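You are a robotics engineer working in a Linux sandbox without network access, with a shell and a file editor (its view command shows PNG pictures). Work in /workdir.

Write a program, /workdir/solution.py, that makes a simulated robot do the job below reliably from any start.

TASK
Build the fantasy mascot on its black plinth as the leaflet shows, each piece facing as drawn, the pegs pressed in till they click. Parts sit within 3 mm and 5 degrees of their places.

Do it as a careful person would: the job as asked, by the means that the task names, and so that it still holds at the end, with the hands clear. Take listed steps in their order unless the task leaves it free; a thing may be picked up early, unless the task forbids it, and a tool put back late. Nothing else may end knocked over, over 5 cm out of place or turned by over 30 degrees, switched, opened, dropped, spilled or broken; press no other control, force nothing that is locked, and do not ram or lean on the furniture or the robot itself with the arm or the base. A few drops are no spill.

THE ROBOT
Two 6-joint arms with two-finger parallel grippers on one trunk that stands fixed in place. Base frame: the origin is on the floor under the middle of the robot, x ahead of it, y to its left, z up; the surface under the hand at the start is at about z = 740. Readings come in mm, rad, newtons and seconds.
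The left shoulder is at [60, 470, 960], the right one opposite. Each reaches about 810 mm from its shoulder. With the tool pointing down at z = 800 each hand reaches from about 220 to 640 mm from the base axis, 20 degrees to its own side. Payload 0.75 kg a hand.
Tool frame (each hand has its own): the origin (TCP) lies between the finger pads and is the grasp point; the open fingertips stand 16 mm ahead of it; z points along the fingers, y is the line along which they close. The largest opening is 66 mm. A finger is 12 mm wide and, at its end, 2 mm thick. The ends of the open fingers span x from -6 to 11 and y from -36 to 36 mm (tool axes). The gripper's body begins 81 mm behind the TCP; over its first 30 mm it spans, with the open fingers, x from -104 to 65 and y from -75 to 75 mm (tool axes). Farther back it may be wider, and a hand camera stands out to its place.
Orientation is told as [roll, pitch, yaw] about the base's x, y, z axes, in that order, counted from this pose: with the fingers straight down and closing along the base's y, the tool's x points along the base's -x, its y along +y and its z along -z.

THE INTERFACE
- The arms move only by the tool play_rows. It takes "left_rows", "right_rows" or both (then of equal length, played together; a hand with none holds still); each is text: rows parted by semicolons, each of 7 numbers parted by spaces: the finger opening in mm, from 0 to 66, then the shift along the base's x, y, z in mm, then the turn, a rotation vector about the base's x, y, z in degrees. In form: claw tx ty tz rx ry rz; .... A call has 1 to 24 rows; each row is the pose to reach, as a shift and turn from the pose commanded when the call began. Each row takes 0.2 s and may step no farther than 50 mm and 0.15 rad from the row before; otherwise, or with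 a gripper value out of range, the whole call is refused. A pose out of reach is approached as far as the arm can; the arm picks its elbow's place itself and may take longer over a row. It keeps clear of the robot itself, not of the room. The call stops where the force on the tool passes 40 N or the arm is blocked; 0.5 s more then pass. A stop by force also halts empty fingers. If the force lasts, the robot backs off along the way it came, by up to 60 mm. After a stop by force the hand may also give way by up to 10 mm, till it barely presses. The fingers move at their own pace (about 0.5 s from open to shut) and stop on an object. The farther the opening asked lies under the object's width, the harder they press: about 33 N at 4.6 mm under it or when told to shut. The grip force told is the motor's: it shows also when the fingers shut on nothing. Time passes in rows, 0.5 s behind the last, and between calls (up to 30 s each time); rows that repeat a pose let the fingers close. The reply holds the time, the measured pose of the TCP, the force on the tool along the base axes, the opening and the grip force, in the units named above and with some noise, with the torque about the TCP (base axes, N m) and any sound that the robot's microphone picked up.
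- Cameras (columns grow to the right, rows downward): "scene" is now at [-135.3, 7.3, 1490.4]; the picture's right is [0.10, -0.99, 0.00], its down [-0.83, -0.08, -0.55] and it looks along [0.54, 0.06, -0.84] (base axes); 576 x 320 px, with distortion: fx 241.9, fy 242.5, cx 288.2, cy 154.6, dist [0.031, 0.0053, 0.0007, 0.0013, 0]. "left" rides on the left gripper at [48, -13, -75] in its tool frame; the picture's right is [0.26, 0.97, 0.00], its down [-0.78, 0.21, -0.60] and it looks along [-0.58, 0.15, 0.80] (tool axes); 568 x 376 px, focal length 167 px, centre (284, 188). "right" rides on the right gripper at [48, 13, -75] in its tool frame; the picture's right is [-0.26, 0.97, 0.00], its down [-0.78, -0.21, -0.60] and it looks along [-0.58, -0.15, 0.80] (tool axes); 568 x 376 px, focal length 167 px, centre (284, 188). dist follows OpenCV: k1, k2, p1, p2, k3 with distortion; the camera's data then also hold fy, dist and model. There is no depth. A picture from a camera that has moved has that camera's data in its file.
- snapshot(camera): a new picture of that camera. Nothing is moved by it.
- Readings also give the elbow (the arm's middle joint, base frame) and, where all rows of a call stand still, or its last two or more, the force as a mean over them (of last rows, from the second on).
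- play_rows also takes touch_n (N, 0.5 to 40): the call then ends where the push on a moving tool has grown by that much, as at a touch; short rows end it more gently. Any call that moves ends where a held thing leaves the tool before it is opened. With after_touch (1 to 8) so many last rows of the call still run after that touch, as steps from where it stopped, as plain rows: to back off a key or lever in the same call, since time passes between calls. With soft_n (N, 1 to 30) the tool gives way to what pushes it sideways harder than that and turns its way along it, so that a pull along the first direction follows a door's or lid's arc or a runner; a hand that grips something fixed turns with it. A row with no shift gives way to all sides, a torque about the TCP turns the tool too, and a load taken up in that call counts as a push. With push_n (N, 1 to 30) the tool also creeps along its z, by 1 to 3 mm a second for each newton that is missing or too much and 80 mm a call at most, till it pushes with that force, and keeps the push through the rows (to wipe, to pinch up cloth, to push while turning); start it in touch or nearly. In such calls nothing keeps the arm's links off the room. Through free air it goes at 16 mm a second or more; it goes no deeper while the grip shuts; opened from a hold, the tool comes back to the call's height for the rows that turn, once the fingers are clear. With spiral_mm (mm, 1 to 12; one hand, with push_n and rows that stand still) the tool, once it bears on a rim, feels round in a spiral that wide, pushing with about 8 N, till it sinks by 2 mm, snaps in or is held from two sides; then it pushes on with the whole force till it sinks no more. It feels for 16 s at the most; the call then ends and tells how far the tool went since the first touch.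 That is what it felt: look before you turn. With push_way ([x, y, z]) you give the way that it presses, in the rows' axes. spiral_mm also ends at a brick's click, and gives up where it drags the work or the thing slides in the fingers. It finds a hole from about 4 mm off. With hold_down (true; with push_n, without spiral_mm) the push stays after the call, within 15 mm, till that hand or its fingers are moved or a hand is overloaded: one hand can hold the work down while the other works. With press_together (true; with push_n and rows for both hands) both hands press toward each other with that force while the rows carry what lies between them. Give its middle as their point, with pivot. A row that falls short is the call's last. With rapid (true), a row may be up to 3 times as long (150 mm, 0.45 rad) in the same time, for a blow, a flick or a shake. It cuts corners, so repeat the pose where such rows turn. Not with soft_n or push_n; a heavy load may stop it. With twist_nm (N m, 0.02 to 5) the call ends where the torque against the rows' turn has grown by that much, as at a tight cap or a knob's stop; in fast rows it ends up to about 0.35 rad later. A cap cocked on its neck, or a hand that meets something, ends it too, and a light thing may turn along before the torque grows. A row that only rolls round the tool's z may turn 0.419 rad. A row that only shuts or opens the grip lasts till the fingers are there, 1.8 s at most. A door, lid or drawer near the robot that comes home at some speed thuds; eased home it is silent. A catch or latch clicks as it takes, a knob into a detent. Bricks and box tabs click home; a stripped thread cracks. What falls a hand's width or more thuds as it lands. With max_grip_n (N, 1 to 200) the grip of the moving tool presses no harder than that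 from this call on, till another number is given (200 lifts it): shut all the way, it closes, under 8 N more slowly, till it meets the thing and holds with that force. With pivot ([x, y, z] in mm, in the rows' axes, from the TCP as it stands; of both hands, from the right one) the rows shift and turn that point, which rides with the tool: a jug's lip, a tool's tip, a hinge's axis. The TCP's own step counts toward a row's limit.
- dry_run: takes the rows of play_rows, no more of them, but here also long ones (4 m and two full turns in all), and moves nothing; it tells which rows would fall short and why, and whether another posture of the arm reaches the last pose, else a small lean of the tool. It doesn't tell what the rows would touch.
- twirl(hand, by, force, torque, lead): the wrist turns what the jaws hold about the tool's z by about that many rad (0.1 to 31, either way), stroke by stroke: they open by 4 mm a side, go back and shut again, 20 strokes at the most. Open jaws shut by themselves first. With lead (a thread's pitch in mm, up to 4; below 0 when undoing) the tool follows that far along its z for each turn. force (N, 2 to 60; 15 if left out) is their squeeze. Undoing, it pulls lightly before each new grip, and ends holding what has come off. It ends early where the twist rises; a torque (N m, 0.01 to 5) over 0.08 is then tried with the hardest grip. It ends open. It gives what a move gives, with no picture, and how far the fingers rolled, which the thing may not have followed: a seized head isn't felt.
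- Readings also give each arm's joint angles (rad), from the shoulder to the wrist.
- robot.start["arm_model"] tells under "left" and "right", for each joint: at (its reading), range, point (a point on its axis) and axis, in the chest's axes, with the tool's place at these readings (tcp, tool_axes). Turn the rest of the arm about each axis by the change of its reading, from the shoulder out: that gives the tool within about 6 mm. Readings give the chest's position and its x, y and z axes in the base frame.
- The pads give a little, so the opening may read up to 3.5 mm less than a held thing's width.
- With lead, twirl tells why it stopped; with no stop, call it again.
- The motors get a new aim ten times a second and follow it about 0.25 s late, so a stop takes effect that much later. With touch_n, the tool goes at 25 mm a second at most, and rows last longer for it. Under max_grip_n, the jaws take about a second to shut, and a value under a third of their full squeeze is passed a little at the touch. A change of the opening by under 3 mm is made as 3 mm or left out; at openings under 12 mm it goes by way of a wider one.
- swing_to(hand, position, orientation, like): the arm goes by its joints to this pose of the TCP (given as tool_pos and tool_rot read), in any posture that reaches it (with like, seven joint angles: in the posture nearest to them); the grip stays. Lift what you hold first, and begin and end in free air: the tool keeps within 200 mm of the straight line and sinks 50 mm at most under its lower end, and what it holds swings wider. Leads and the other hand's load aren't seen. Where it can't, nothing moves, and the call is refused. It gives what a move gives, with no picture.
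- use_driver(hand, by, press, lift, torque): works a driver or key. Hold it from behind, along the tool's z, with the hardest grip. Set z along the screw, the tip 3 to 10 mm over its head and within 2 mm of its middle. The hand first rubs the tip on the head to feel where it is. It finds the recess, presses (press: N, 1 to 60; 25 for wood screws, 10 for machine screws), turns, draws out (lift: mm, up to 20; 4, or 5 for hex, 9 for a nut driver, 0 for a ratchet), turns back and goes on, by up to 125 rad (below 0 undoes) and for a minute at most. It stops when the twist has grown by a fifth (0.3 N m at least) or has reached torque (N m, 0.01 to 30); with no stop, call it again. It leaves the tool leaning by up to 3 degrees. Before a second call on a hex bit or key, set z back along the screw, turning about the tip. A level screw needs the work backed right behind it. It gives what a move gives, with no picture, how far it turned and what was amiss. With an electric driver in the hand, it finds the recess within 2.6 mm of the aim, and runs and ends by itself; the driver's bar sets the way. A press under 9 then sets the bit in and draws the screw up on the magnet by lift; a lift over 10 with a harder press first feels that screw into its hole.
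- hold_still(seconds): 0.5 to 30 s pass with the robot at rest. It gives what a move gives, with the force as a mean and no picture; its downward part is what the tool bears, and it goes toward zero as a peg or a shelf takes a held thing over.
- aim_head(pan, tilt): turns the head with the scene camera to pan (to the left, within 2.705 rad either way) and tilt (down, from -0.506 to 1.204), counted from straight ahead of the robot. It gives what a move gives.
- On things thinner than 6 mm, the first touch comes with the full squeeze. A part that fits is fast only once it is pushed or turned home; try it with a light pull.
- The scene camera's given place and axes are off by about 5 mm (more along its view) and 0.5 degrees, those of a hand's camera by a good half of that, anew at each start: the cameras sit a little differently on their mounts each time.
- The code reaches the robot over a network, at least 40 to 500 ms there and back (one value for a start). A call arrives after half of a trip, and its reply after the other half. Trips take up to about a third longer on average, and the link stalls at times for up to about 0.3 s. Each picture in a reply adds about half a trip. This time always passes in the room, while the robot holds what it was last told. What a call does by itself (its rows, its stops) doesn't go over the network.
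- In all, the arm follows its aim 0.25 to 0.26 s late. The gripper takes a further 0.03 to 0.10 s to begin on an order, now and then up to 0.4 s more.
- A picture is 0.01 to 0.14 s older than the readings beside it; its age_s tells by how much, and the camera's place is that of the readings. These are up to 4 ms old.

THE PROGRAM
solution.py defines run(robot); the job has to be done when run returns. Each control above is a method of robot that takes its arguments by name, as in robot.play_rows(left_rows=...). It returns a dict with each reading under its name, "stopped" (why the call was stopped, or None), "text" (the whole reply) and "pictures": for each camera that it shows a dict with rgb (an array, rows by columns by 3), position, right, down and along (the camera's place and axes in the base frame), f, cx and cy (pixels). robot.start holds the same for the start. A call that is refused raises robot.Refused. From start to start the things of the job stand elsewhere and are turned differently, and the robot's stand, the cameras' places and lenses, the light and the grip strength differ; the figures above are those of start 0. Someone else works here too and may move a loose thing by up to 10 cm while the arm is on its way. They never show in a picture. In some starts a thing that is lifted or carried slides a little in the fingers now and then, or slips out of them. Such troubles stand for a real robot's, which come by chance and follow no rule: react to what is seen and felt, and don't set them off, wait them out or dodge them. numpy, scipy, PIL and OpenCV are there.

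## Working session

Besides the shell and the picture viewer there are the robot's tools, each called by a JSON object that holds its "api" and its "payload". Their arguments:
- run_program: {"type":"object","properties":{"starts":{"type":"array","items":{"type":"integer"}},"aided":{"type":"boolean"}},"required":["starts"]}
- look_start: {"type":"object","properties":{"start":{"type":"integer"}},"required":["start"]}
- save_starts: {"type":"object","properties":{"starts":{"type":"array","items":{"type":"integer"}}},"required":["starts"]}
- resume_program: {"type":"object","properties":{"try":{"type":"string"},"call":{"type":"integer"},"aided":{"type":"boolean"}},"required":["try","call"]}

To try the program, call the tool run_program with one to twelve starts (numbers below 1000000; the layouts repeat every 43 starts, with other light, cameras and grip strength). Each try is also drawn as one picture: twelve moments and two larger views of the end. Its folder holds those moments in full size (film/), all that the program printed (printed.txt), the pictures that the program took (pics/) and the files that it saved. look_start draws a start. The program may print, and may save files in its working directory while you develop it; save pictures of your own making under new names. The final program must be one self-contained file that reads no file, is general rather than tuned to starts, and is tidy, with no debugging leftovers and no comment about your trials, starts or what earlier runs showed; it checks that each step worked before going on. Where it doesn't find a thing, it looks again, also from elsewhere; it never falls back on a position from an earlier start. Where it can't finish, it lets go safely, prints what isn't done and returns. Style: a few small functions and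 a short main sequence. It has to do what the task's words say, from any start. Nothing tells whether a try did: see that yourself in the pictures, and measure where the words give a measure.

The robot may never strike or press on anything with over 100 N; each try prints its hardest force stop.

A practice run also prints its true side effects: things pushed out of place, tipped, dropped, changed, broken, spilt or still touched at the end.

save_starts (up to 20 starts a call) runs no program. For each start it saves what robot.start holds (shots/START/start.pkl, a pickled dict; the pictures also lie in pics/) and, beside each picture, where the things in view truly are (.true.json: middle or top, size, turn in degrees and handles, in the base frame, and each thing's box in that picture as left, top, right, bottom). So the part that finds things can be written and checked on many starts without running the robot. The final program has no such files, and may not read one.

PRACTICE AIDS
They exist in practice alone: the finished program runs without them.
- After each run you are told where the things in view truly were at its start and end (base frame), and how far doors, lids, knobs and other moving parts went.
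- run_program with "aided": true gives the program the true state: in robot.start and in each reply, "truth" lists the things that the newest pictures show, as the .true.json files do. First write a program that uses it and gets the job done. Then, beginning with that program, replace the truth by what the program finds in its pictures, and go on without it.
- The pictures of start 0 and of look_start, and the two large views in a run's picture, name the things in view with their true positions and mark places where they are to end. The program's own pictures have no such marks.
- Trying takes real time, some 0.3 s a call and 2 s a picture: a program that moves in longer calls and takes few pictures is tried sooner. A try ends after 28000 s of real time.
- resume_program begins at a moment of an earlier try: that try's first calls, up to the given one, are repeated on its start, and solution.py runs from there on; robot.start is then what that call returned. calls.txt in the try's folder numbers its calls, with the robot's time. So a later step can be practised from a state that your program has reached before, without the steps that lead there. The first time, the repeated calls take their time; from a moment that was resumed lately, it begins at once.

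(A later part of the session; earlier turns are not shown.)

```bash
cd /workdir && grep -E "FOUND|PLAN|PRESSED|SEAT|TEXT|CUT|TROUBLE|ANEW|POKE|NO READ|DRAW" runs/036_start0/say.txt | cut -c1-230
```

```text
[6 0] NO READINGS snapshot ['stopped', 'text', 'taken', 'pictures']
[6 0] NO READINGS snapshot ['stopped', 'text', 'taken', 'pictures']
[11 1] NO READINGS snapshot ['stopped', 'text', 'taken', 'pictures']
[11 1] NO READINGS snapshot ['stopped', 'text', 'taken', 'pictures']
[15 2] NO READINGS snapshot ['stopped', 'text', 'taken', 'pictures']
[15 2] NO READINGS snapshot ['stopped', 'text', 'taken', 'pictures']
[23 2] NO READINGS snapshot ['stopped', 'text', 'taken', 'pictures']
[23 2] NO READINGS snapshot ['stopped', 'text', 'taken', 'pictures']
[25 2] NO READINGS snapshot ['stopped', 'text', 'taken', 'pictures']
[25 2] NO READINGS snapshot ['stopped', 'text', 'taken', 'pictures']
[30 2] NO READINGS snapshot ['stopped', 'text', 'taken', 'pictures']
[30 2] NO READINGS snapshot ['stopped', 'text', 'taken', 'pictures']
[34 2] NO READINGS snapshot ['stopped', 'text', 'taken', 'pictures']
[34 2] NO READINGS snapshot ['stopped', 'text', 'taken', 'pictures']
[37 3] NO READINGS snapshot ['stopped', 'text', 'taken', 'pictures']
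[37 3] NO READINGS snapshot ['stopped', 'text', 'taken', 'pictures']
[47 3] NO READINGS snapshot ['stopped', 'text', 'taken', 'pictures']
[47 3] NO READINGS snapshot ['stopped', 'text', 'taken', 'pictures']
[50 3] NO READINGS snapshot ['stopped', 'text', 'taken', 'pictures']
[50 3] NO READINGS snapshot ['stopped', 'text', 'taken', 'pictures']
[55 4] NO READINGS snapshot ['stopped', 'text', 'taken', 'pictures']
[55 4] NO READINGS snapshot ['stopped', 'text', 'taken', 'pictures']
[58 4] NO READINGS snapshot ['stopped', 'text', 'taken', 'pictures']
[58 4] NO READINGS snapshot ['stopped', 'text', 'taken', 'pictures']
[63 4] NO READINGS snapshot ['stopped', 'text', 'taken', 'pictures']
[63 4] NO READINGS snapshot ['stopped', 'text', 'taken', 'pictures']
[67 5] NO READINGS snapshot ['stopped', 'text', 'taken', 'pictures']
[67 5] NO READINGS snapshot ['stopped', 'text', 'taken', 'pictures']
[69 5] NO READINGS snapshot ['stopped', 'text', 'taken', 'pictures']
[69 5] NO READINGS snapshot ['stopped', 'text', 'taken', 'pictures']
[77 5] NO READINGS snapshot ['stopped', 'text', 'taken', 'pictures']
[77 5] NO READINGS snapshot ['stopped', 'text', 'taken', 'pictures']
[77 5] NO READINGS snapshot ['stopped', 'text', 'taken', 'pictures']
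[77 5] NO READINGS snapshot ['stopped', 'text', 'taken', 'pictures']
[79 5] NO READINGS snapshot ['stopped', 'text', 'taken', 'pictures']
[79 5] NO READINGS snapshot ['stopped', 'text', 'taken', 'pictures']
[79 5] NO READINGS snapshot ['stopped', 'text', 'taken', 'pictures']
[79 5] NO READINGS snapshot ['stopped', 'text', 'taken', 'pictures']
[81 5] NO READINGS snapshot ['stopped', 'text', 'taken', 'pictures']
[81 5] NO READINGS snapshot ['stopped', 'text', 'taken', 'pictures']
[81 5] NO READINGS snapshot ['stopped', 'text', 'taken', 'pictures']
[81 5] NO READINGS snapshot ['stopped', 'text', 'taken', 'pictures']
[83 5] NO READINGS snapshot ['stopped', 'text', 'taken', 'pictures']
[83 5] NO READINGS snapshot ['stopped', 'text', 'taken', 'pictures']
[83 5] NO READINGS snapshot ['stopped', 'text', 'taken', 'pictures']
[83 5] NO READINGS snapshot ['stopped', 'text', 'taken', 'pictures']
[85 5] NO READINGS snapshot ['stopped', 'text', 'taken', 'pictures']
[85 5] NO READINGS snapshot ['stopped', 'text', 'taken', 'pictures']
[85 5] NO READINGS snapshot ['stopped', 'text', 'taken', 'pictures']
[85 5] NO READINGS snapshot ['stopped', 'text', 'taken', 'pictures']
[90 5] NO READINGS snapshot ['stopped', 'text', 'taken', 'pictures']
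[90 5] NO READINGS snapshot ['stopped', 'text', 'taken', 'pictures']
[90 5] NO READINGS snapshot ['stopped', 'text', 'taken', 'pictures']
[90 5] NO READINGS snapshot ['stopped', 'text', 'taken', 'pictures']
[91 5] NO READINGS snapshot ['stopped', 'text', 'taken', 'pictures']
[91 5] NO READINGS snapshot ['stopped', 'text', 'taken', 'pictures']
[91 5] NO READINGS snapshot ['stopped', 'text', 'taken', 'pictures']
[91 5] NO READINGS snapshot ['stopped', 'text', 'taken', 'pictures']
[93 5] NO READINGS snapshot ['stopped', 'text', 'taken', 'pictures']
[93 5] NO READINGS snapshot ['stopped', 'text', 'taken', 'pictures']
[93 6] NO READINGS snapshot ['stopped', 'text', 'taken', 'pictures']
[93 6] NO READINGS snapshot ['stopped', 'text', 'taken', 'pictures']
[95 6] NO READINGS snapshot ['stopped', 'text', 'taken', 'pictures']
[95 6] NO READINGS snapshot ['stopped', 'text', 'taken', 'pictures']
[95 6] NO READINGS snapshot ['stopped', 'text', 'taken', 'pictures']
[95 6] NO READINGS snapshot ['stopped', 'text', 'taken', 'pictures']
[98 6] NO READINGS snapshot ['stopped', 'text', 'taken', 'pictures']
[98 6] NO READINGS snapshot ['stopped', 'text', 'taken', 'pictures']
[98 6] NO READINGS snapshot ['stopped', 'text', 'taken', 'pictures']
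[98 6] NO READINGS snapshot ['stopped', 'text', 'taken', 'pictures']
[100 6] NO READINGS snapshot ['stopped', 'text', 'taken', 'pictures']
[100 6] NO READINGS snapshot ['stopped', 'text', 'taken', 'pictures']
[100 6] NO READINGS snapshot ['stopped', 'text', 'taken', 'pictures']
[100 6] NO READINGS snapshot ['stopped', 'text', 'taken', 'pictures']
[102 6] NO READINGS snapshot ['stopped', 'text', 'taken', 'pictures']
[102 6] NO READINGS snapshot ['stopped', 'text', 'taken', 'pictures']
[102 6] NO READINGS snapshot ['stopped', 'text', 'taken', 'pictures']
[102 6] NO READINGS snapshot ['stopped', 'text', 'taken', 'pictures']
[104 6] NO READINGS snapshot ['stopped', 'text', 'taken', 'pictures']
[104 6] NO READINGS snapshot ['stopped', 'text', 'taken', 'pictures']
[104 6] NO READINGS snapshot ['stopped', 'text', 'taken', 'pictures']
[104 6] NO READINGS snapshot ['stopped', 'text', 'taken', 'pictures']
[112 10] NO READINGS snapshot ['stopped', 'text', 'taken', 'pictures']
[112 10] NO READINGS snapshot ['stopped', 'text', 'taken', 'pictures']
[114 10] NO READINGS snapshot ['stopped', 'text', 'taken', 'pictures']
[114 10] NO READINGS snapshot ['stopped', 'text', 'taken', 'pictures']
[117 10] NO READINGS snapshot ['stopped', 'text', 'taken', 'pictures']
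[117 10] NO READINGS snapshot ['stopped', 'text', 'taken', 'pictures']
[122 11] NO READINGS snapshot ['stopped', 'text', 'taken', 'pictures']
[122 11] NO READINGS snapshot ['stopped', 'text', 'taken', 'pictures']
[125 12] NO READINGS snapshot ['stopped', 'text', 'taken', 'pictures']
[125 12] NO READINGS snapshot ['stopped', 'text', 'taken', 'pictures']
[129 13] NO READINGS snapshot ['stopped', 'text', 'taken', 'pictures']
[129 13] NO READINGS snapshot ['stopped', 'text', 'taken', 'pictures']
[133 13] NO READINGS snapshot ['stopped', 'text', 'taken', 'pictures']
[133 13] NO READINGS snapshot ['stopped', 'text', 'taken', 'pictures']
[135 13] NO READINGS snapshot ['stopped', 'text', 'taken', 'pictures']
[135 13] NO READINGS snapshot ['stopped', 'text', 'taken', 'pictures']
[138 14] NO READINGS snapshot ['stopped', 'text', 'taken', 'pictures']
[138 14] NO READINGS snapshot ['stopped', 'text', 'taken', 'pictures']
[141 14] NO READINGS snapshot ['stopped', 'text', 'taken', 'pictures']
[141 14] NO READINGS snapshot ['stopped', 'text', 'taken', 'pictures']
[144 14] NO READINGS snapshot ['stopped', 'text', 'taken', 'pictures']
[144 14] NO READINGS snapshot ['stopped', 'text', 'taken', 'pictures']
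[147 15] NO READINGS snapshot ['stopped', 'text', 'taken', 'pictures']
[147 15] NO READINGS snapshot ['stopped', 'text', 'taken', 'pictures']
[150 15] NO READINGS snapshot ['stopped', 'text', 'taken', 'pictures']
[150 15] NO READINGS snapshot ['stopped', 'text', 'taken', 'pictures']
[152 15] NO READINGS snapshot ['stopped', 'text', 'taken', 'pictures']
[152 15] NO READINGS snapshot ['stopped', 'text', 'taken', 'pictures']
[157 16] NO READINGS snapshot ['stopped', 'text', 'taken', 'pictures']
[157 16] NO READINGS snapshot ['stopped', 'text', 'taken', 'pictures']
[159 16] NO READINGS snapshot ['stopped', 'text', 'taken', 'pictures']
[159 16] NO READINGS snapshot ['stopped', 'text', 'taken', 'pictures']
[162 17] NO READINGS snapshot ['stopped', 'text', 'taken', 'pictures']
[162 17] NO READINGS snapshot ['stopped', 'text', 'taken', 'pictures']
[166 17] NO READINGS snapshot ['stopped', 'text', 'taken', 'pictures']
[166 17] NO READINGS snapshot ['stopped', 'text', 'taken', 'pictures']
[169 17] NO READINGS snapshot ['stopped', 'text', 'taken', 'pictures']
[169 17] NO READINGS snapshot ['stopped', 'text', 'taken', 'pictures']
[172 18] NO READINGS snapshot ['stopped', 'text', 'taken', 'pictures']
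[172 18] NO READINGS snapshot ['stopped', 'text', 'taken', 'pictures']
[176 18] NO READINGS snapshot ['stopped', 'text', 'taken', 'pictures']
[176 18] NO READINGS snapshot ['stopped', 'text', 'taken', 'pictures']
[180 18] NO READINGS snapshot ['stopped', 'text', 'taken', 'pictures']
[180 18] NO READINGS snapshot ['stopped', 'text', 'taken', 'pictures']
[184 19] NO READINGS snapshot ['stopped', 'text', 'taken', 'pictures']
[184 19] NO READINGS snapshot ['stopped', 'text', 'taken', 'pictures']
[186 19] NO READINGS snapshot ['stopped', 'text', 'taken', 'pictures']
[186 19] NO READINGS snapshot ['stopped', 'text', 'taken', 'pictures']
[189 19] NO READINGS snapshot ['stopped', 'text', 'taken', 'pictures']
[189 19] NO READINGS snapshot ['stopped', 'text', 'taken', 'pictures']
[193 20] NO READINGS snapshot ['stopped', 'text', 'taken', 'pictures']
[193 20] NO READINGS snapshot ['stopped', 'text', 'taken', 'pictures']
[195 21] NO READINGS snapshot ['stopped', 'text', 'taken', 'pictures']
[195 21] NO READINGS snapshot ['stopped', 'text', 'taken', 'pictures']
[198 21] NO READINGS snapshot ['stopped', 'text', 'taken', 'pictures']
[198 21] NO READINGS snapshot ['stopped', 'text', 'taken', 'pictures']
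[201 22] NO READINGS snapshot ['stopped', 'text', 'taken', 'pictures']
[201 22] NO READINGS snapshot ['stopped', 'text', 'taken', 'pictures']
[204 22] NO READINGS snapshot ['stopped', 'text', 'taken', 'pictures']
[204 22] NO READINGS snapshot ['stopped', 'text', 'taken', 'pictures']
[206 22] NO READINGS snapshot ['stopped', 'text', 'taken', 'pictures']
[206 22] NO READINGS snapshot ['stopped', 'text', 'taken', 'pictures']
[209 23] NO READINGS snapshot ['stopped', 'text', 'taken', 'pictures']
[209 23] NO READINGS snapshot ['stopped', 'text', 'taken', 'pictures']
[212 23] NO READINGS snapshot ['stopped', 'text', 'taken', 'pictures']
[212 23] NO READINGS snapshot ['stopped', 'text', 'taken', 'pictures']
[214 23] NO READINGS snapshot ['stopped', 'text', 'taken', 'pictures']
[214 23] NO READINGS snapshot ['stopped', 'text', 'taken', 'pictures']
[217 24] NO READINGS snapshot ['stopped', 'text', 'taken', 'pictures']
[217 24] NO READINGS snapshot ['stopped', 'text', 'taken', 'pictures']
[221 25] NO READINGS snapshot ['stopped', 'text', 'taken', 'pictures']
[221 25] NO READINGS snapshot ['stopped', 'text', 'taken', 'pictures']
[224 26] NO READINGS snapshot ['stopped', 'text', 'taken', 'pictures']
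[224 26] NO READINGS snapshot ['stopped', 'text', 'taken', 'pictures']
[226 26] NO READINGS snapshot ['stopped', 'text', 'taken', 'pictures']
[226 26] NO READINGS snapshot ['stopped', 'text', 'taken', 'pictures']
[229 27] NO READINGS snapshot ['stopped', 'text', 'taken', 'pictures']
[229 27] NO READINGS snapshot ['stopped', 'text', 'taken', 'pictures']
[232 27] NO READINGS snapshot ['stopped', 'text', 'taken', 'pictures']
[232 27] NO READINGS snapshot ['stopped', 'text', 'taken', 'pictures']
[236 29] NO READINGS snapshot ['stopped', 'text', 'taken', 'pictures']
[236 29] NO READINGS snapshot ['stopped', 'text', 'taken', 'pictures']
[239 29] NO READINGS snapshot ['stopped', 'text', 'taken', 'pictures']
[239 29] NO READINGS snapshot ['stopped', 'text', 'taken', 'pictures']
[243 30] NO READINGS snapshot ['stopped', 'text', 'taken', 'pictures']
[243 30] NO READINGS snapshot ['stopped', 'text', 'taken', 'pictures']
[246 30] NO READINGS snapshot ['stopped', 'text', 'taken', 'pictures']
[246 30] NO READINGS snapshot ['stopped', 'text', 'taken', 'pictures']
[250 31] NO READINGS snapshot ['stopped', 'text', 'taken', 'pictures']
[250 31] NO READINGS snapshot ['stopped', 'text', 'taken', 'pictures']
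[253 31] NO READINGS snapshot ['stopped', 'text', 'taken', 'pictures']
[253 31] NO READINGS snapshot ['stopped', 'text', 'taken', 'pictures']
[258 32] NO READINGS snapshot ['stopped', 'text', 'taken', 'pictures']
[258 32] NO READINGS snapshot ['stopped', 'text', 'taken', 'pictures']
[261 33] NO READINGS snapshot ['stopped', 'text', 'taken', 'pictures']
[261 33] NO READINGS snapshot ['stopped', 'text', 'taken', 'pictures']
[263 34] NO READINGS snapshot ['stopped', 'text', 'taken', 'pictures']
[263 34] NO READINGS snapshot ['stopped', 'text', 'taken', 'pictures']
[265 34] NO READINGS snapshot ['stopped', 'text', 'taken', 'pictures']
[265 34] NO READINGS snapshot ['stopped', 'text', 'taken', 'pictures']
[265 35] FOUND 20 [[ 282.211 -441.02 ]
[265 39] PLAN hind leg (42, 17, 0) left 1 cost 4.8 at [-6.  3.  4.] z [ 0.29 -0.93  0.21] y [-0.95 -0.26  0.16] w 35 p 35 wedge 0.01 hind leg [439.2 368.6 749.4] yaw 92 tilt 89 low 739.3
[276 40] NO READINGS snapshot ['stopped', 'text', 'taken', 'pictures']
[276 40] NO READINGS snapshot ['stopped', 'text', 'taken', 'pictures']
[287 40] NO READINGS snapshot ['stopped', 'text', 'taken', 'pictures']
[287 40] NO READINGS snapshot ['stopped', 'text', 'taken', 'pictures']
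[309 42] NO READINGS snapshot ['stopped', 'text', 'taken', 'pictures']
[309 42] NO READINGS snapshot ['stopped', 'text', 'taken', 'pictures']
[309 42] NO READINGS snapshot ['stopped', 'text', 'taken', 'pictures']
[309 42] NO READINGS snapshot ['stopped', 'text', 'taken', 'pictures']
[321 43] NO READINGS snapshot ['stopped', 'text', 'taken', 'pictures']
[321 43] NO READINGS snapshot ['stopped', 'text', 'taken', 'pictures']
[321 43] NO READINGS snapshot ['stopped', 'text', 'taken', 'pictures']
[321 43] NO READINGS snapshot ['stopped', 'text', 'taken', 'pictures']
[335 43] NO READINGS snapshot ['stopped', 'text', 'taken', 'pictures']
[335 43] NO READINGS snapshot ['stopped', 'text', 'taken', 'pictures']
[344 44] NO READINGS snapshot ['stopped', 'text', 'taken', 'pictures']
[344 44] NO READINGS snapshot ['stopped', 'text', 'taken', 'pictures']
[348 44] NO READINGS snapshot ['stopped', 'text', 'taken', 'pictures']
[348 44] NO READINGS snapshot ['stopped', 'text', 'taken', 'pictures']
[360 46] NO READINGS snapshot ['stopped', 'text', 'taken', 'pictures']
[360 46] NO READINGS snapshot ['stopped', 'text', 'taken', 'pictures']
[360 46] NO READINGS snapshot ['stopped', 'text', 'taken', 'pictures']
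[360 46] NO READINGS snapshot ['stopped', 'text', 'taken', 'pictures']
[364 46]    TEXT 220 play_rows ['heard: snap']
[364 46]   PRESSED 12.0 of 32 [-0.6 -0.  -0.7] [6.6 3.  7.6] 0.0 1
[368 47] NO READINGS snapshot ['stopped', 'text', 'taken', 'pictures']
[368 47] NO READINGS snapshot ['stopped', 'text', 'taken', 'pictures']
[368 47] NO READINGS snapshot ['stopped', 'text', 'taken', 'pictures']
[368 47] NO READINGS snapshot ['stopped', 'text', 'taken', 'pictures']
[368 47] SEAT hind leg clicks 1 True [ 0.   0.  -0.1] mm [ 0.4 -0.3 -0.2] deg [42.  17.  -0.1] to plinth [42.  17.  -0.1] mm [ 0.4 -0.3 -0.2] deg
< truncated lines 215-248 >
...ed', 'text', 'taken', 'pictures']
[502 63]    TEXT 297 play_rows ['heard: snap']
[502 63]   PRESSED 20.0 of 28 [ 0.2 -0.1 -1.4] [-2.9  1.  16.7] 0.0 1
[507 63] NO READINGS snapshot ['stopped', 'text', 'taken', 'pictures']
[507 63] NO READINGS snapshot ['stopped', 'text', 'taken', 'pictures']
[507 63] NO READINGS snapshot ['stopped', 'text', 'taken', 'pictures']
[507 63] NO READINGS snapshot ['stopped', 'text', 'taken', 'pictures']
[507 64] SEAT front leg clicks 1 True [-0.4  0.2  0.5] mm [ 0.3 -0.6 -0. ] deg [-44.4  17.2   0.5] to plinth [-44.4  17.2   0.5] mm [ 0.3 -0.6 -0. ] deg
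[507 68] PLAN hind leg (42, -17, 0) right 1 cost 7.3 at [-5.  0.  4.] z [-0.08 -0.87 -0.49] y [-0.99  0.    0.16] w 35 p 36 wedge -0.06 hind leg [580.4 -92.5 748.7] yaw -99 tilt 89 low 738.8
[516 68] NO READINGS snapshot ['stopped', 'text', 'taken', 'pictures']
[516 68] NO READINGS snapshot ['stopped', 'text', 'taken', 'pictures']
[530 68] NO READINGS snapshot ['stopped', 'text', 'taken', 'pictures']
[530 68] NO READINGS snapshot ['stopped', 'text', 'taken', 'pictures']
[541 70] NO READINGS snapshot ['stopped', 'text', 'taken', 'pictures']
[541 70] NO READINGS snapshot ['stopped', 'text', 'taken', 'pictures']
[541 70] NO READINGS snapshot ['stopped', 'text', 'taken', 'pictures']
[541 70] NO READINGS snapshot ['stopped', 'text', 'taken', 'pictures']
[553 71] NO READINGS snapshot ['stopped', 'text', 'taken', 'pictures']
[553 71] NO READINGS snapshot ['stopped', 'text', 'taken', 'pictures']
[553 71] NO READINGS snapshot ['stopped', 'text', 'taken', 'pictures']
[553 71] NO READINGS snapshot ['stopped', 'text', 'taken', 'pictures']
[562 72] NO READINGS snapshot ['stopped', 'text', 'taken', 'pictures']
[562 72] NO READINGS snapshot ['stopped', 'text', 'taken', 'pictures']
[573 73] NO READINGS snapshot ['stopped', 'text', 'taken', 'pictures']
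[573 73] NO READINGS snapshot ['stopped', 'text', 'taken', 'pictures']
[607 90] NO READINGS snapshot ['stopped', 'text', 'taken', 'pictures']
[607 90] NO READINGS snapshot ['stopped', 'text', 'taken', 'pictures']
[621 91] NO READINGS snapshot ['stopped', 'text', 'taken', 'pictures']
[621 91] NO READINGS snapshot ['stopped', 'text', 'taken', 'pictures']
[621 91] NO READINGS snapshot ['stopped', 'text', 'taken', 'pictures']
[621 91] NO READINGS snapshot ['stopped', 'text', 'taken', 'pictures']
[630 91]    TEXT 354 play_rows ['heard: snap']
[630 91]   PRESSED 20.0 of 30 [-1.6 -0.1 -1.2] [ 0.5 -1.6 13.1] -0.29999999999999716 1
[634 91] NO READINGS snapshot ['stopped', 'text', 'taken', 'pictures']
[634 91] NO READINGS snapshot ['stopped', 'text', 'taken', 'pictures']
[634 91] NO READINGS snapshot ['stopped', 'text', 'taken', 'pictures']
[634 91] NO READINGS snapshot ['stopped', 'text', 'taken', 'pictures']
[634 92] SEAT hind leg clicks 1 True [ 0.7  0.5 -0.4] mm [2.2 0.1 1.4] deg [ 42.7 -16.5  -0.4] to plinth [ 42.7 -16.5  -0.4] mm [2.2 0.1 1.4] deg
[634 94] PLAN front leg (-44, -17, 0) left 1 cost 8.7 at [ 1.  0. 24.] z [ 0.01 -0.97  0.26] y [-1.    0.    0.04] w 16 p 17 wedge 0.68 front leg [595.4 242.9 749.3] yaw -2 tilt 89 low 740.1
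[642 95] NO READINGS snapshot ['stopped', 'text', 'taken', 'pictures']
[642 95] NO READINGS snapshot ['stopped', 'text', 'taken', 'pictures']
[656 95] NO READINGS snapshot ['stopped', 'text', 'taken', 'pictures']
[656 95] NO READINGS snapshot ['stopped', 'text', 'taken', 'pictures']
[669 97] NO READINGS snapshot ['stopped', 'text', 'taken', 'pictures']
[669 97] NO READINGS snapshot ['stopped', 'text', 'taken', 'pictures']
[669 97] NO READINGS snapshot ['stopped', 'text', 'taken', 'pictures']
[669 97] NO READINGS snapshot ['stopped', 'text', 'taken', 'pictures']
[682 97] NO READINGS snapshot ['stopped', 'text', 'taken', 'pictures']
[682 97] NO READINGS snapshot ['stopped', 'text', 'taken', 'pictures']
[682 97] NO READINGS snapshot ['stopped', 'text', 'taken', 'pictures']
[682 97] NO READINGS snapshot ['stopped', 'text', 'taken', 'pictures']
[696 98] NO READINGS snapshot ['stopped', 'text', 'taken', 'pictures']
[696 98] NO READINGS snapshot ['stopped', 'text', 'taken', 'pictures']
[704 99] NO READINGS snapshot ['stopped', 'text', 'taken', 'pictures']
[704 99] NO READINGS snapshot ['stopped', 'text', 'taken', 'pictures']
[706 99] NO READINGS snapshot ['stopped', 'text', 'taken', 'pictures']
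[706 99] NO READINGS snapshot ['stopped', 'text', 'taken', 'pictures']
[717 100] NO READINGS snapshot ['stopped', 'text', 'taken', 'pictures']
[717 100] NO READINGS snapshot ['stopped', 'text', 'taken', 'pictures']
[717 100] NO READINGS snapshot ['stopped', 'text', 'taken', 'pictures']
[717 100] NO READINGS snapshot ['stopped', 'text', 'taken', 'pictures']
[721 100]   PRESSED 12.0 of 17 [-0.9 -0.3 -3. ] [-0.4 -3.9  6.1] -0.3000000000000007 0
[726 100] NO READINGS snapshot ['stopped', 'text', 'taken', 'pictures']
[726 100] NO READINGS snapshot ['stopped', 'text', 'taken', 'pictures']
[726 100] NO READINGS snapshot ['stopped', 'text', 'taken', 'pictures']
[726 100] NO READINGS snapshot ['stopped', 'text', 'taken', 'pictures']
[726 101] SEAT front leg clicks 0 True [0.2 0.1 0.8] mm [ 0.  -0.   0.5] deg [-43.8 -16.9   0.8] to plinth [-43.8 -16.9   0.8] mm [ 0.  -0.   0.5] deg
[726 102]   ANEW left cost 2.6 at [-1.  0. 70.] z [ 0.26  0.   -0.97] y [0. 1. 0.] w 8 p 8 wedge 1.79
[741 102] NO READINGS snapshot ['stopped', 'text', 'taken', 'pictures']
[741 102] NO READINGS snapshot ['stopped', 'text', 'taken', 'pictures']
[754 102] TROUBLE 423 the fingers missed the front leg ['fill', 'press_again', 'press_anew', 'take_hold']
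[762 103] NO READINGS snapshot ['stopped', 'text', 'taken', 'pictures']
[762 103] NO READINGS snapshot ['stopped', 'text', 'taken', 'pictures']
[765 103] NO READINGS snapshot ['stopped', 'text', 'taken', 'pictures']
[765 103] NO READINGS snapshot ['stopped', 'text', 'taken', 'pictures']
[768 103] NO READINGS snapshot ['stopped', 'text', 'taken', 'pictures']
[768 103] NO READINGS snapshot ['stopped', 'text', 'taken', 'pictures']
[768 138] PLAN front leg (-44, -17, 0) left 0 cost 1.5 at [ 3.  1. 23.] z [ 0.81  0.22 -0.54] y [-0.26  0.97  0.01] w 15 p 18 wedge 0.07 front leg [444.3  35.5 792.4] yaw -88 tilt 1 low 751.4
[802 138] NO READINGS snapshot ['stopped', 'text', 'taken', 'pictures']
[802 138] NO READINGS snapshot ['stopped', 'text', 'taken', 'pictures']
[812 138] NO READINGS snapshot ['stopped', 'text', 'taken', 'pictures']
[812 138] NO READINGS snapshot ['stopped', 'text', 'taken', 'pictures']
[814 138] NO READINGS snapshot ['stopped', 'text', 'taken', 'pictures']
[814 138] NO READINGS snapshot ['stopped', 'text', 'taken', 'pictures']
[817 139] NO READINGS snapshot ['stopped', 'text', 'taken', 'pictures']
[817 139] NO READINGS snapshot ['stopped', 'text', 'taken', 'pictures']
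[823 140] NO READINGS snapshot ['stopped', 'text', 'taken', 'pictures']
[823 140] NO READINGS snapshot ['stopped', 'text', 'taken', 'pictures']
[834 141] NO READINGS snapshot ['stopped', 'text', 'taken', 'pictures']
[834 141] NO READINGS snapshot ['stopped', 'text', 'taken', 'pictures']
[834 141] NO READINGS snapshot ['stopped', 'text', 'taken', 'pictures']
[834 141] NO READINGS snapshot ['stopped', 'text', 'taken', 'pictures']
[843 142]    TEXT 461 play_rows ['heard: snap']
[843 142]   PRESSED 20.0 of 23 [ 0.4 -0.7 -1.4] [ 0.4 -4.1 15.2] -0.3000000000000007 1
[848 142] NO READINGS snapshot ['stopped', 'text', 'taken', 'pictures']
[848 142] NO READINGS snapshot ['stopped', 'text', 'taken', 'pictures']
[848 142] NO READINGS snapshot ['stopped', 'text', 'taken', 'pictures']
[848 142] NO READINGS snapshot ['stopped', 'text', 'taken', 'pictures']
[848 142] SEAT front leg clicks 1 True [ 0.4 -0.2 -0. ] mm [ 0.  -0.2  1.1] deg [-43.6 -17.2  -0. ] to plinth [-43.6 -17.2  -0. ] mm [ 0.  -0.2  1.1] deg
[848 143] PLAN body (0.5, 0, 87.1) left 0 cost 3.4 at [-3. -0.  2.] z [ 0.54 -0.   -0.84] y [-0.  1. -0.] w 58 p 58 wedge -0.02 body [326.9  91.5 771.9] yaw 78 tilt 0 low 738.2
[862 143] NO READINGS snapshot ['stopped', 'text', 'taken', 'pictures']
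[862 143] NO READINGS snapshot ['stopped', 'text', 'taken', 'pictures']
[879 146] NO READINGS snapshot ['stopped', 'text', 'taken', 'pictures']
[879 146] NO READINGS snapshot ['stopped', 'text', 'taken', 'pictures']
[893 152] NO READINGS snapshot ['stopped', 'text', 'taken', 'pictures']
[893 152] NO READINGS snapshot ['stopped', 'text', 'taken', 'pictures']
[903 154] NO READINGS snapshot ['stopped', 'text', 'taken', 'pictures']
[903 154] NO READINGS snapshot ['stopped', 'text', 'taken', 'pictures']
[908 155] NO READINGS snapshot ['stopped', 'text', 'taken', 'pictures']
[908 155] NO READINGS snapshot ['stopped', 'text', 'taken', 'pictures']
[920 158] NO READINGS snapshot ['stopped', 'text', 'taken', 'pictures']
[920 158] NO READINGS snapshot ['stopped', 'text', 'taken', 'pictures']
[920 159] NO READINGS snapshot ['stopped', 'text', 'taken', 'pictures']
[920 159] NO READINGS snapshot ['stopped', 'text', 'taken', 'pictures']
[931 161]   PRESSED 20.0 of 19 [-0.1  0.3 -0.6] [-5.   4.  14.3] 0.0 0
[935 161] NO READINGS snapshot ['stopped', 'text', 'taken', 'pictures']
[935 161] NO READINGS snapshot ['stopped', 'text', 'taken', 'pictures']
[935 161] NO READINGS snapshot ['stopped', 'text', 'taken', 'pictures']
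[935 161] NO READINGS snapshot ['stopped', 'text', 'taken', 'pictures']
[935 166] SEAT body clicks 0 True [ 0.4 -1.4 -0.4] mm [ 1.8  0.2 -0.5] deg [ 0.9 -1.4 86.7] to plinth [ 0.9 -1.4 86.7] mm [ 1.8  0.2 -0.5] deg
[935 166]   POKE left (-44, 0) cost 0.0 at [-45.  -0.  38.] z [ 0.14  0.07 -0.99] y [-0.27 -0.96 -0.11] w 0 p 0 wedge 0.00
[976 166]   PRESSED 42 of 42 [ 0.3 -0.  -0.9] [ 5.2 -4.  39.2] 0.0 0
[979 166] NO READINGS snapshot ['stopped', 'text', 'taken', 'pictures']
[979 166] NO READINGS snapshot ['stopped', 'text', 'taken', 'pictures']
[979 166] NO READINGS snapshot ['stopped', 'text', 'taken', 'pictures']
[979 166] NO READINGS snapshot ['stopped', 'text', 'taken', 'pictures']
[979 175] SEAT body clicks 0 True [ 0.6 -1.1 -0.8] mm [ 1.   0.6 -0.4] deg [ 1.1 -1.1 86.3] to plinth [ 1.1 -1.1 86.3] mm [ 1.   0.6 -0.4] deg
[979 175]   POKE right (42, 0) cost 0.0 at [42. -0. 43.] z [-0.03  0.06 -1.  ] y [ 0.95 -0.32 -0.05] w 0 p 0 wedge 0.00
[1021 175]    TEXT 555 play_rows ['stopped in row 2 (right hand): the force on the tool passed its limit at 41 N (the readings are from after the stop); the commanded pose is now the measured one']
[1022 175]   PRESSED 38 of 42 [ 0.6 -2.3  0.3] [-3.8 -5.5 -3.7] 0.0 0
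[1024 175] NO READINGS snapshot ['stopped', 'text', 'taken', 'pictures']
[1024 175] NO READINGS snapshot ['stopped', 'text', 'taken', 'pictures']
[1024 175] NO READINGS snapshot ['stopped', 'text', 'taken', 'pictures']
[1024 175] NO READINGS snapshot ['stopped', 'text', 'taken', 'pictures']
[1024 182] SEAT body clicks 0 False [ 0.2  0.1 -0.9] mm [ 1.9 -0.1 -0.2] deg [ 0.7  0.1 86.2] to plinth [ 0.7  0.1 86.2] mm [ 1.9 -0.1 -0.2] deg
[1024 182] TROUBLE 560 the body is not in its seat ['fill']
[1041 182] NO READINGS snapshot ['stopped', 'text', 'taken', 'pictures']
[1041 182] NO READINGS snapshot ['stopped', 'text', 'taken', 'pictures']
[1044 182] NO READINGS snapshot ['stopped', 'text', 'taken', 'pictures']
[1044 182] NO READINGS snapshot ['stopped', 'text', 'taken', 'pictures']
[1047 182] NO READINGS snapshot ['stopped', 'text', 'taken', 'pictures']
[1047 182] NO READINGS snapshot ['stopped', 'text', 'taken', 'pictures']
[1047 209] PLAN body (0.5, 0, 87.1) right 0 cost 3.2 at [15. -0. -1.] z [-0.86 -0.   -0.5 ] y [-0.  1. -0.] w 58 p 58 wedge -0.01 body [461.1 -13.8 853.1] yaw -89 tilt 2 low 818.7
[1077 210] NO READINGS snapshot ['stopped', 'text', 'taken', 'pictures']
[1077 210] NO READINGS snapshot ['stopped', 'text', 'taken', 'pictures']
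[1086 210] NO READINGS snapshot ['stopped', 'text', 'taken', 'pictures']
[1086 210] NO READINGS snapshot ['stopped', 'text', 'taken', 'pictures']
[1090 212] NO READINGS snapshot ['stopped', 'text', 'taken', 'pictures']
[1090 212] NO READINGS snapshot ['stopped', 'text', 'taken', 'pictures']
[1099 213] NO READINGS snapshot ['stopped', 'text', 'taken', 'pictures']
[1099 213] NO READINGS snapshot ['stopped', 'text', 'taken', 'pictures']
[1102 214] NO READINGS snapshot ['stopped', 'text', 'taken', 'pictures']
[1102 214] NO READINGS snapshot ['stopped', 'text', 'taken', 'pictures']
[1135 235] NO READINGS snapshot ['stopped', 'text', 'taken', 'pictures']
[1135 235] NO READINGS snapshot ['stopped', 'text', 'taken', 'pictures']
[1168 255] NO READINGS snapshot ['stopped', 'text', 'taken', 'pictures']
[1168 255] NO READINGS snapshot ['stopped', 'text', 'taken', 'pictures']
[1168 284] TROUBLE 591 the body or its seat is not to be seen ['fill', 'place', 'insert', 'sight_joint']
[1214 286] PLAN body (0.5, 0, 87.1) right 0 cost 4.8 at [35. -0. -2.] z [-0.91 -0.   -0.42] y [-0.  1.  0.] w 58 p 58 wedge -0.01 body [ 326.  -478.4  980.6] yaw -7 tilt 88 low 895.5
[1215 286]    TEXT 596 play_rows ['heard: thud']
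[1215 286] NO READINGS snapshot ['stopped', 'text', 'taken', 'pictures']
[1215 286] NO READINGS snapshot ['stopped', 'text', 'taken', 'pictures']
[1215 288] TROUBLE 597 the body is not where it was ['fill', 'place', 'fetch', 'pick', 'come_to']
[1223 290] PLAN body (0.5, 0, 87.1) right 0 cost 4.9 at [-1. -0.  0.] z [-0.67 -0.   -0.74] y [-0.  1. -0.] w 58 p 58 wedge -0.02 body [ 326.8 -479.6  982.3] yaw -7 tilt 89 low 897.2
[1225 290] NO READINGS snapshot ['stopped', 'text', 'taken', 'pictures']
[1225 290] NO READINGS snapshot ['stopped', 'text', 'taken', 'pictures']
[1225 293] TROUBLE 602 the body is not where it was ['fill', 'place', 'fetch', 'pick', 'come_to']
[1234 296] PLAN body (0.5, 0, 87.1) right 0 cost 6.8 at [20. -0.  3.] z [-0.7  -0.   -0.71] y [-0.  1. -0.] w 58 p 58 wedge -0.02 body [ 325.1 -477.4  981.4] yaw -0 tilt 88 low 896.3
[1237 296] NO READINGS snapshot ['stopped', 'text', 'taken', 'pictures']
[1237 296] NO READINGS snapshot ['stopped', 'text', 'taken', 'pictures']
[1237 298] TROUBLE 607 the body is not where it was ['fill', 'place', 'fetch', 'pick', 'come_to']
[1245 301] PLAN body (0.5, 0, 87.1) right 0 cost 6.9 at [54. -0. -2.] z [-0.96 -0.   -0.26] y [-0.  1.  0.] w 56 p 57 wedge 0.01 body [ 324.3 -479.4  979.5] yaw -3 tilt 88 low 894.4
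[1248 301] NO READINGS snapshot ['stopped', 'text', 'taken', 'pictures']
[1248 301] NO READINGS snapshot ['stopped', 'text', 'taken', 'pictures']
[1248 303] TROUBLE 612 the body is not where it was ['fill', 'place', 'fetch', 'pick', 'come_to']
[1256 306] PLAN body (0.5, 0, 87.1) right 0 cost 7.7 at [39. -0.  2.] z [-0.58 -0.   -0.82] y [-0.  1. -0.] w 57 p 58 wedge -0.01 body [ 327.5 -478.   985.2] yaw 4 tilt 88 low 900.1
[1259 306] NO READINGS snapshot ['stopped', 'text', 'taken', 'pictures']
[1259 306] NO READINGS snapshot ['stopped', 'text', 'taken', 'pictures']
[1259 308] TROUBLE 617 the body is not where it was ['fill', 'place', 'fetch', 'pick', 'come_to']
```

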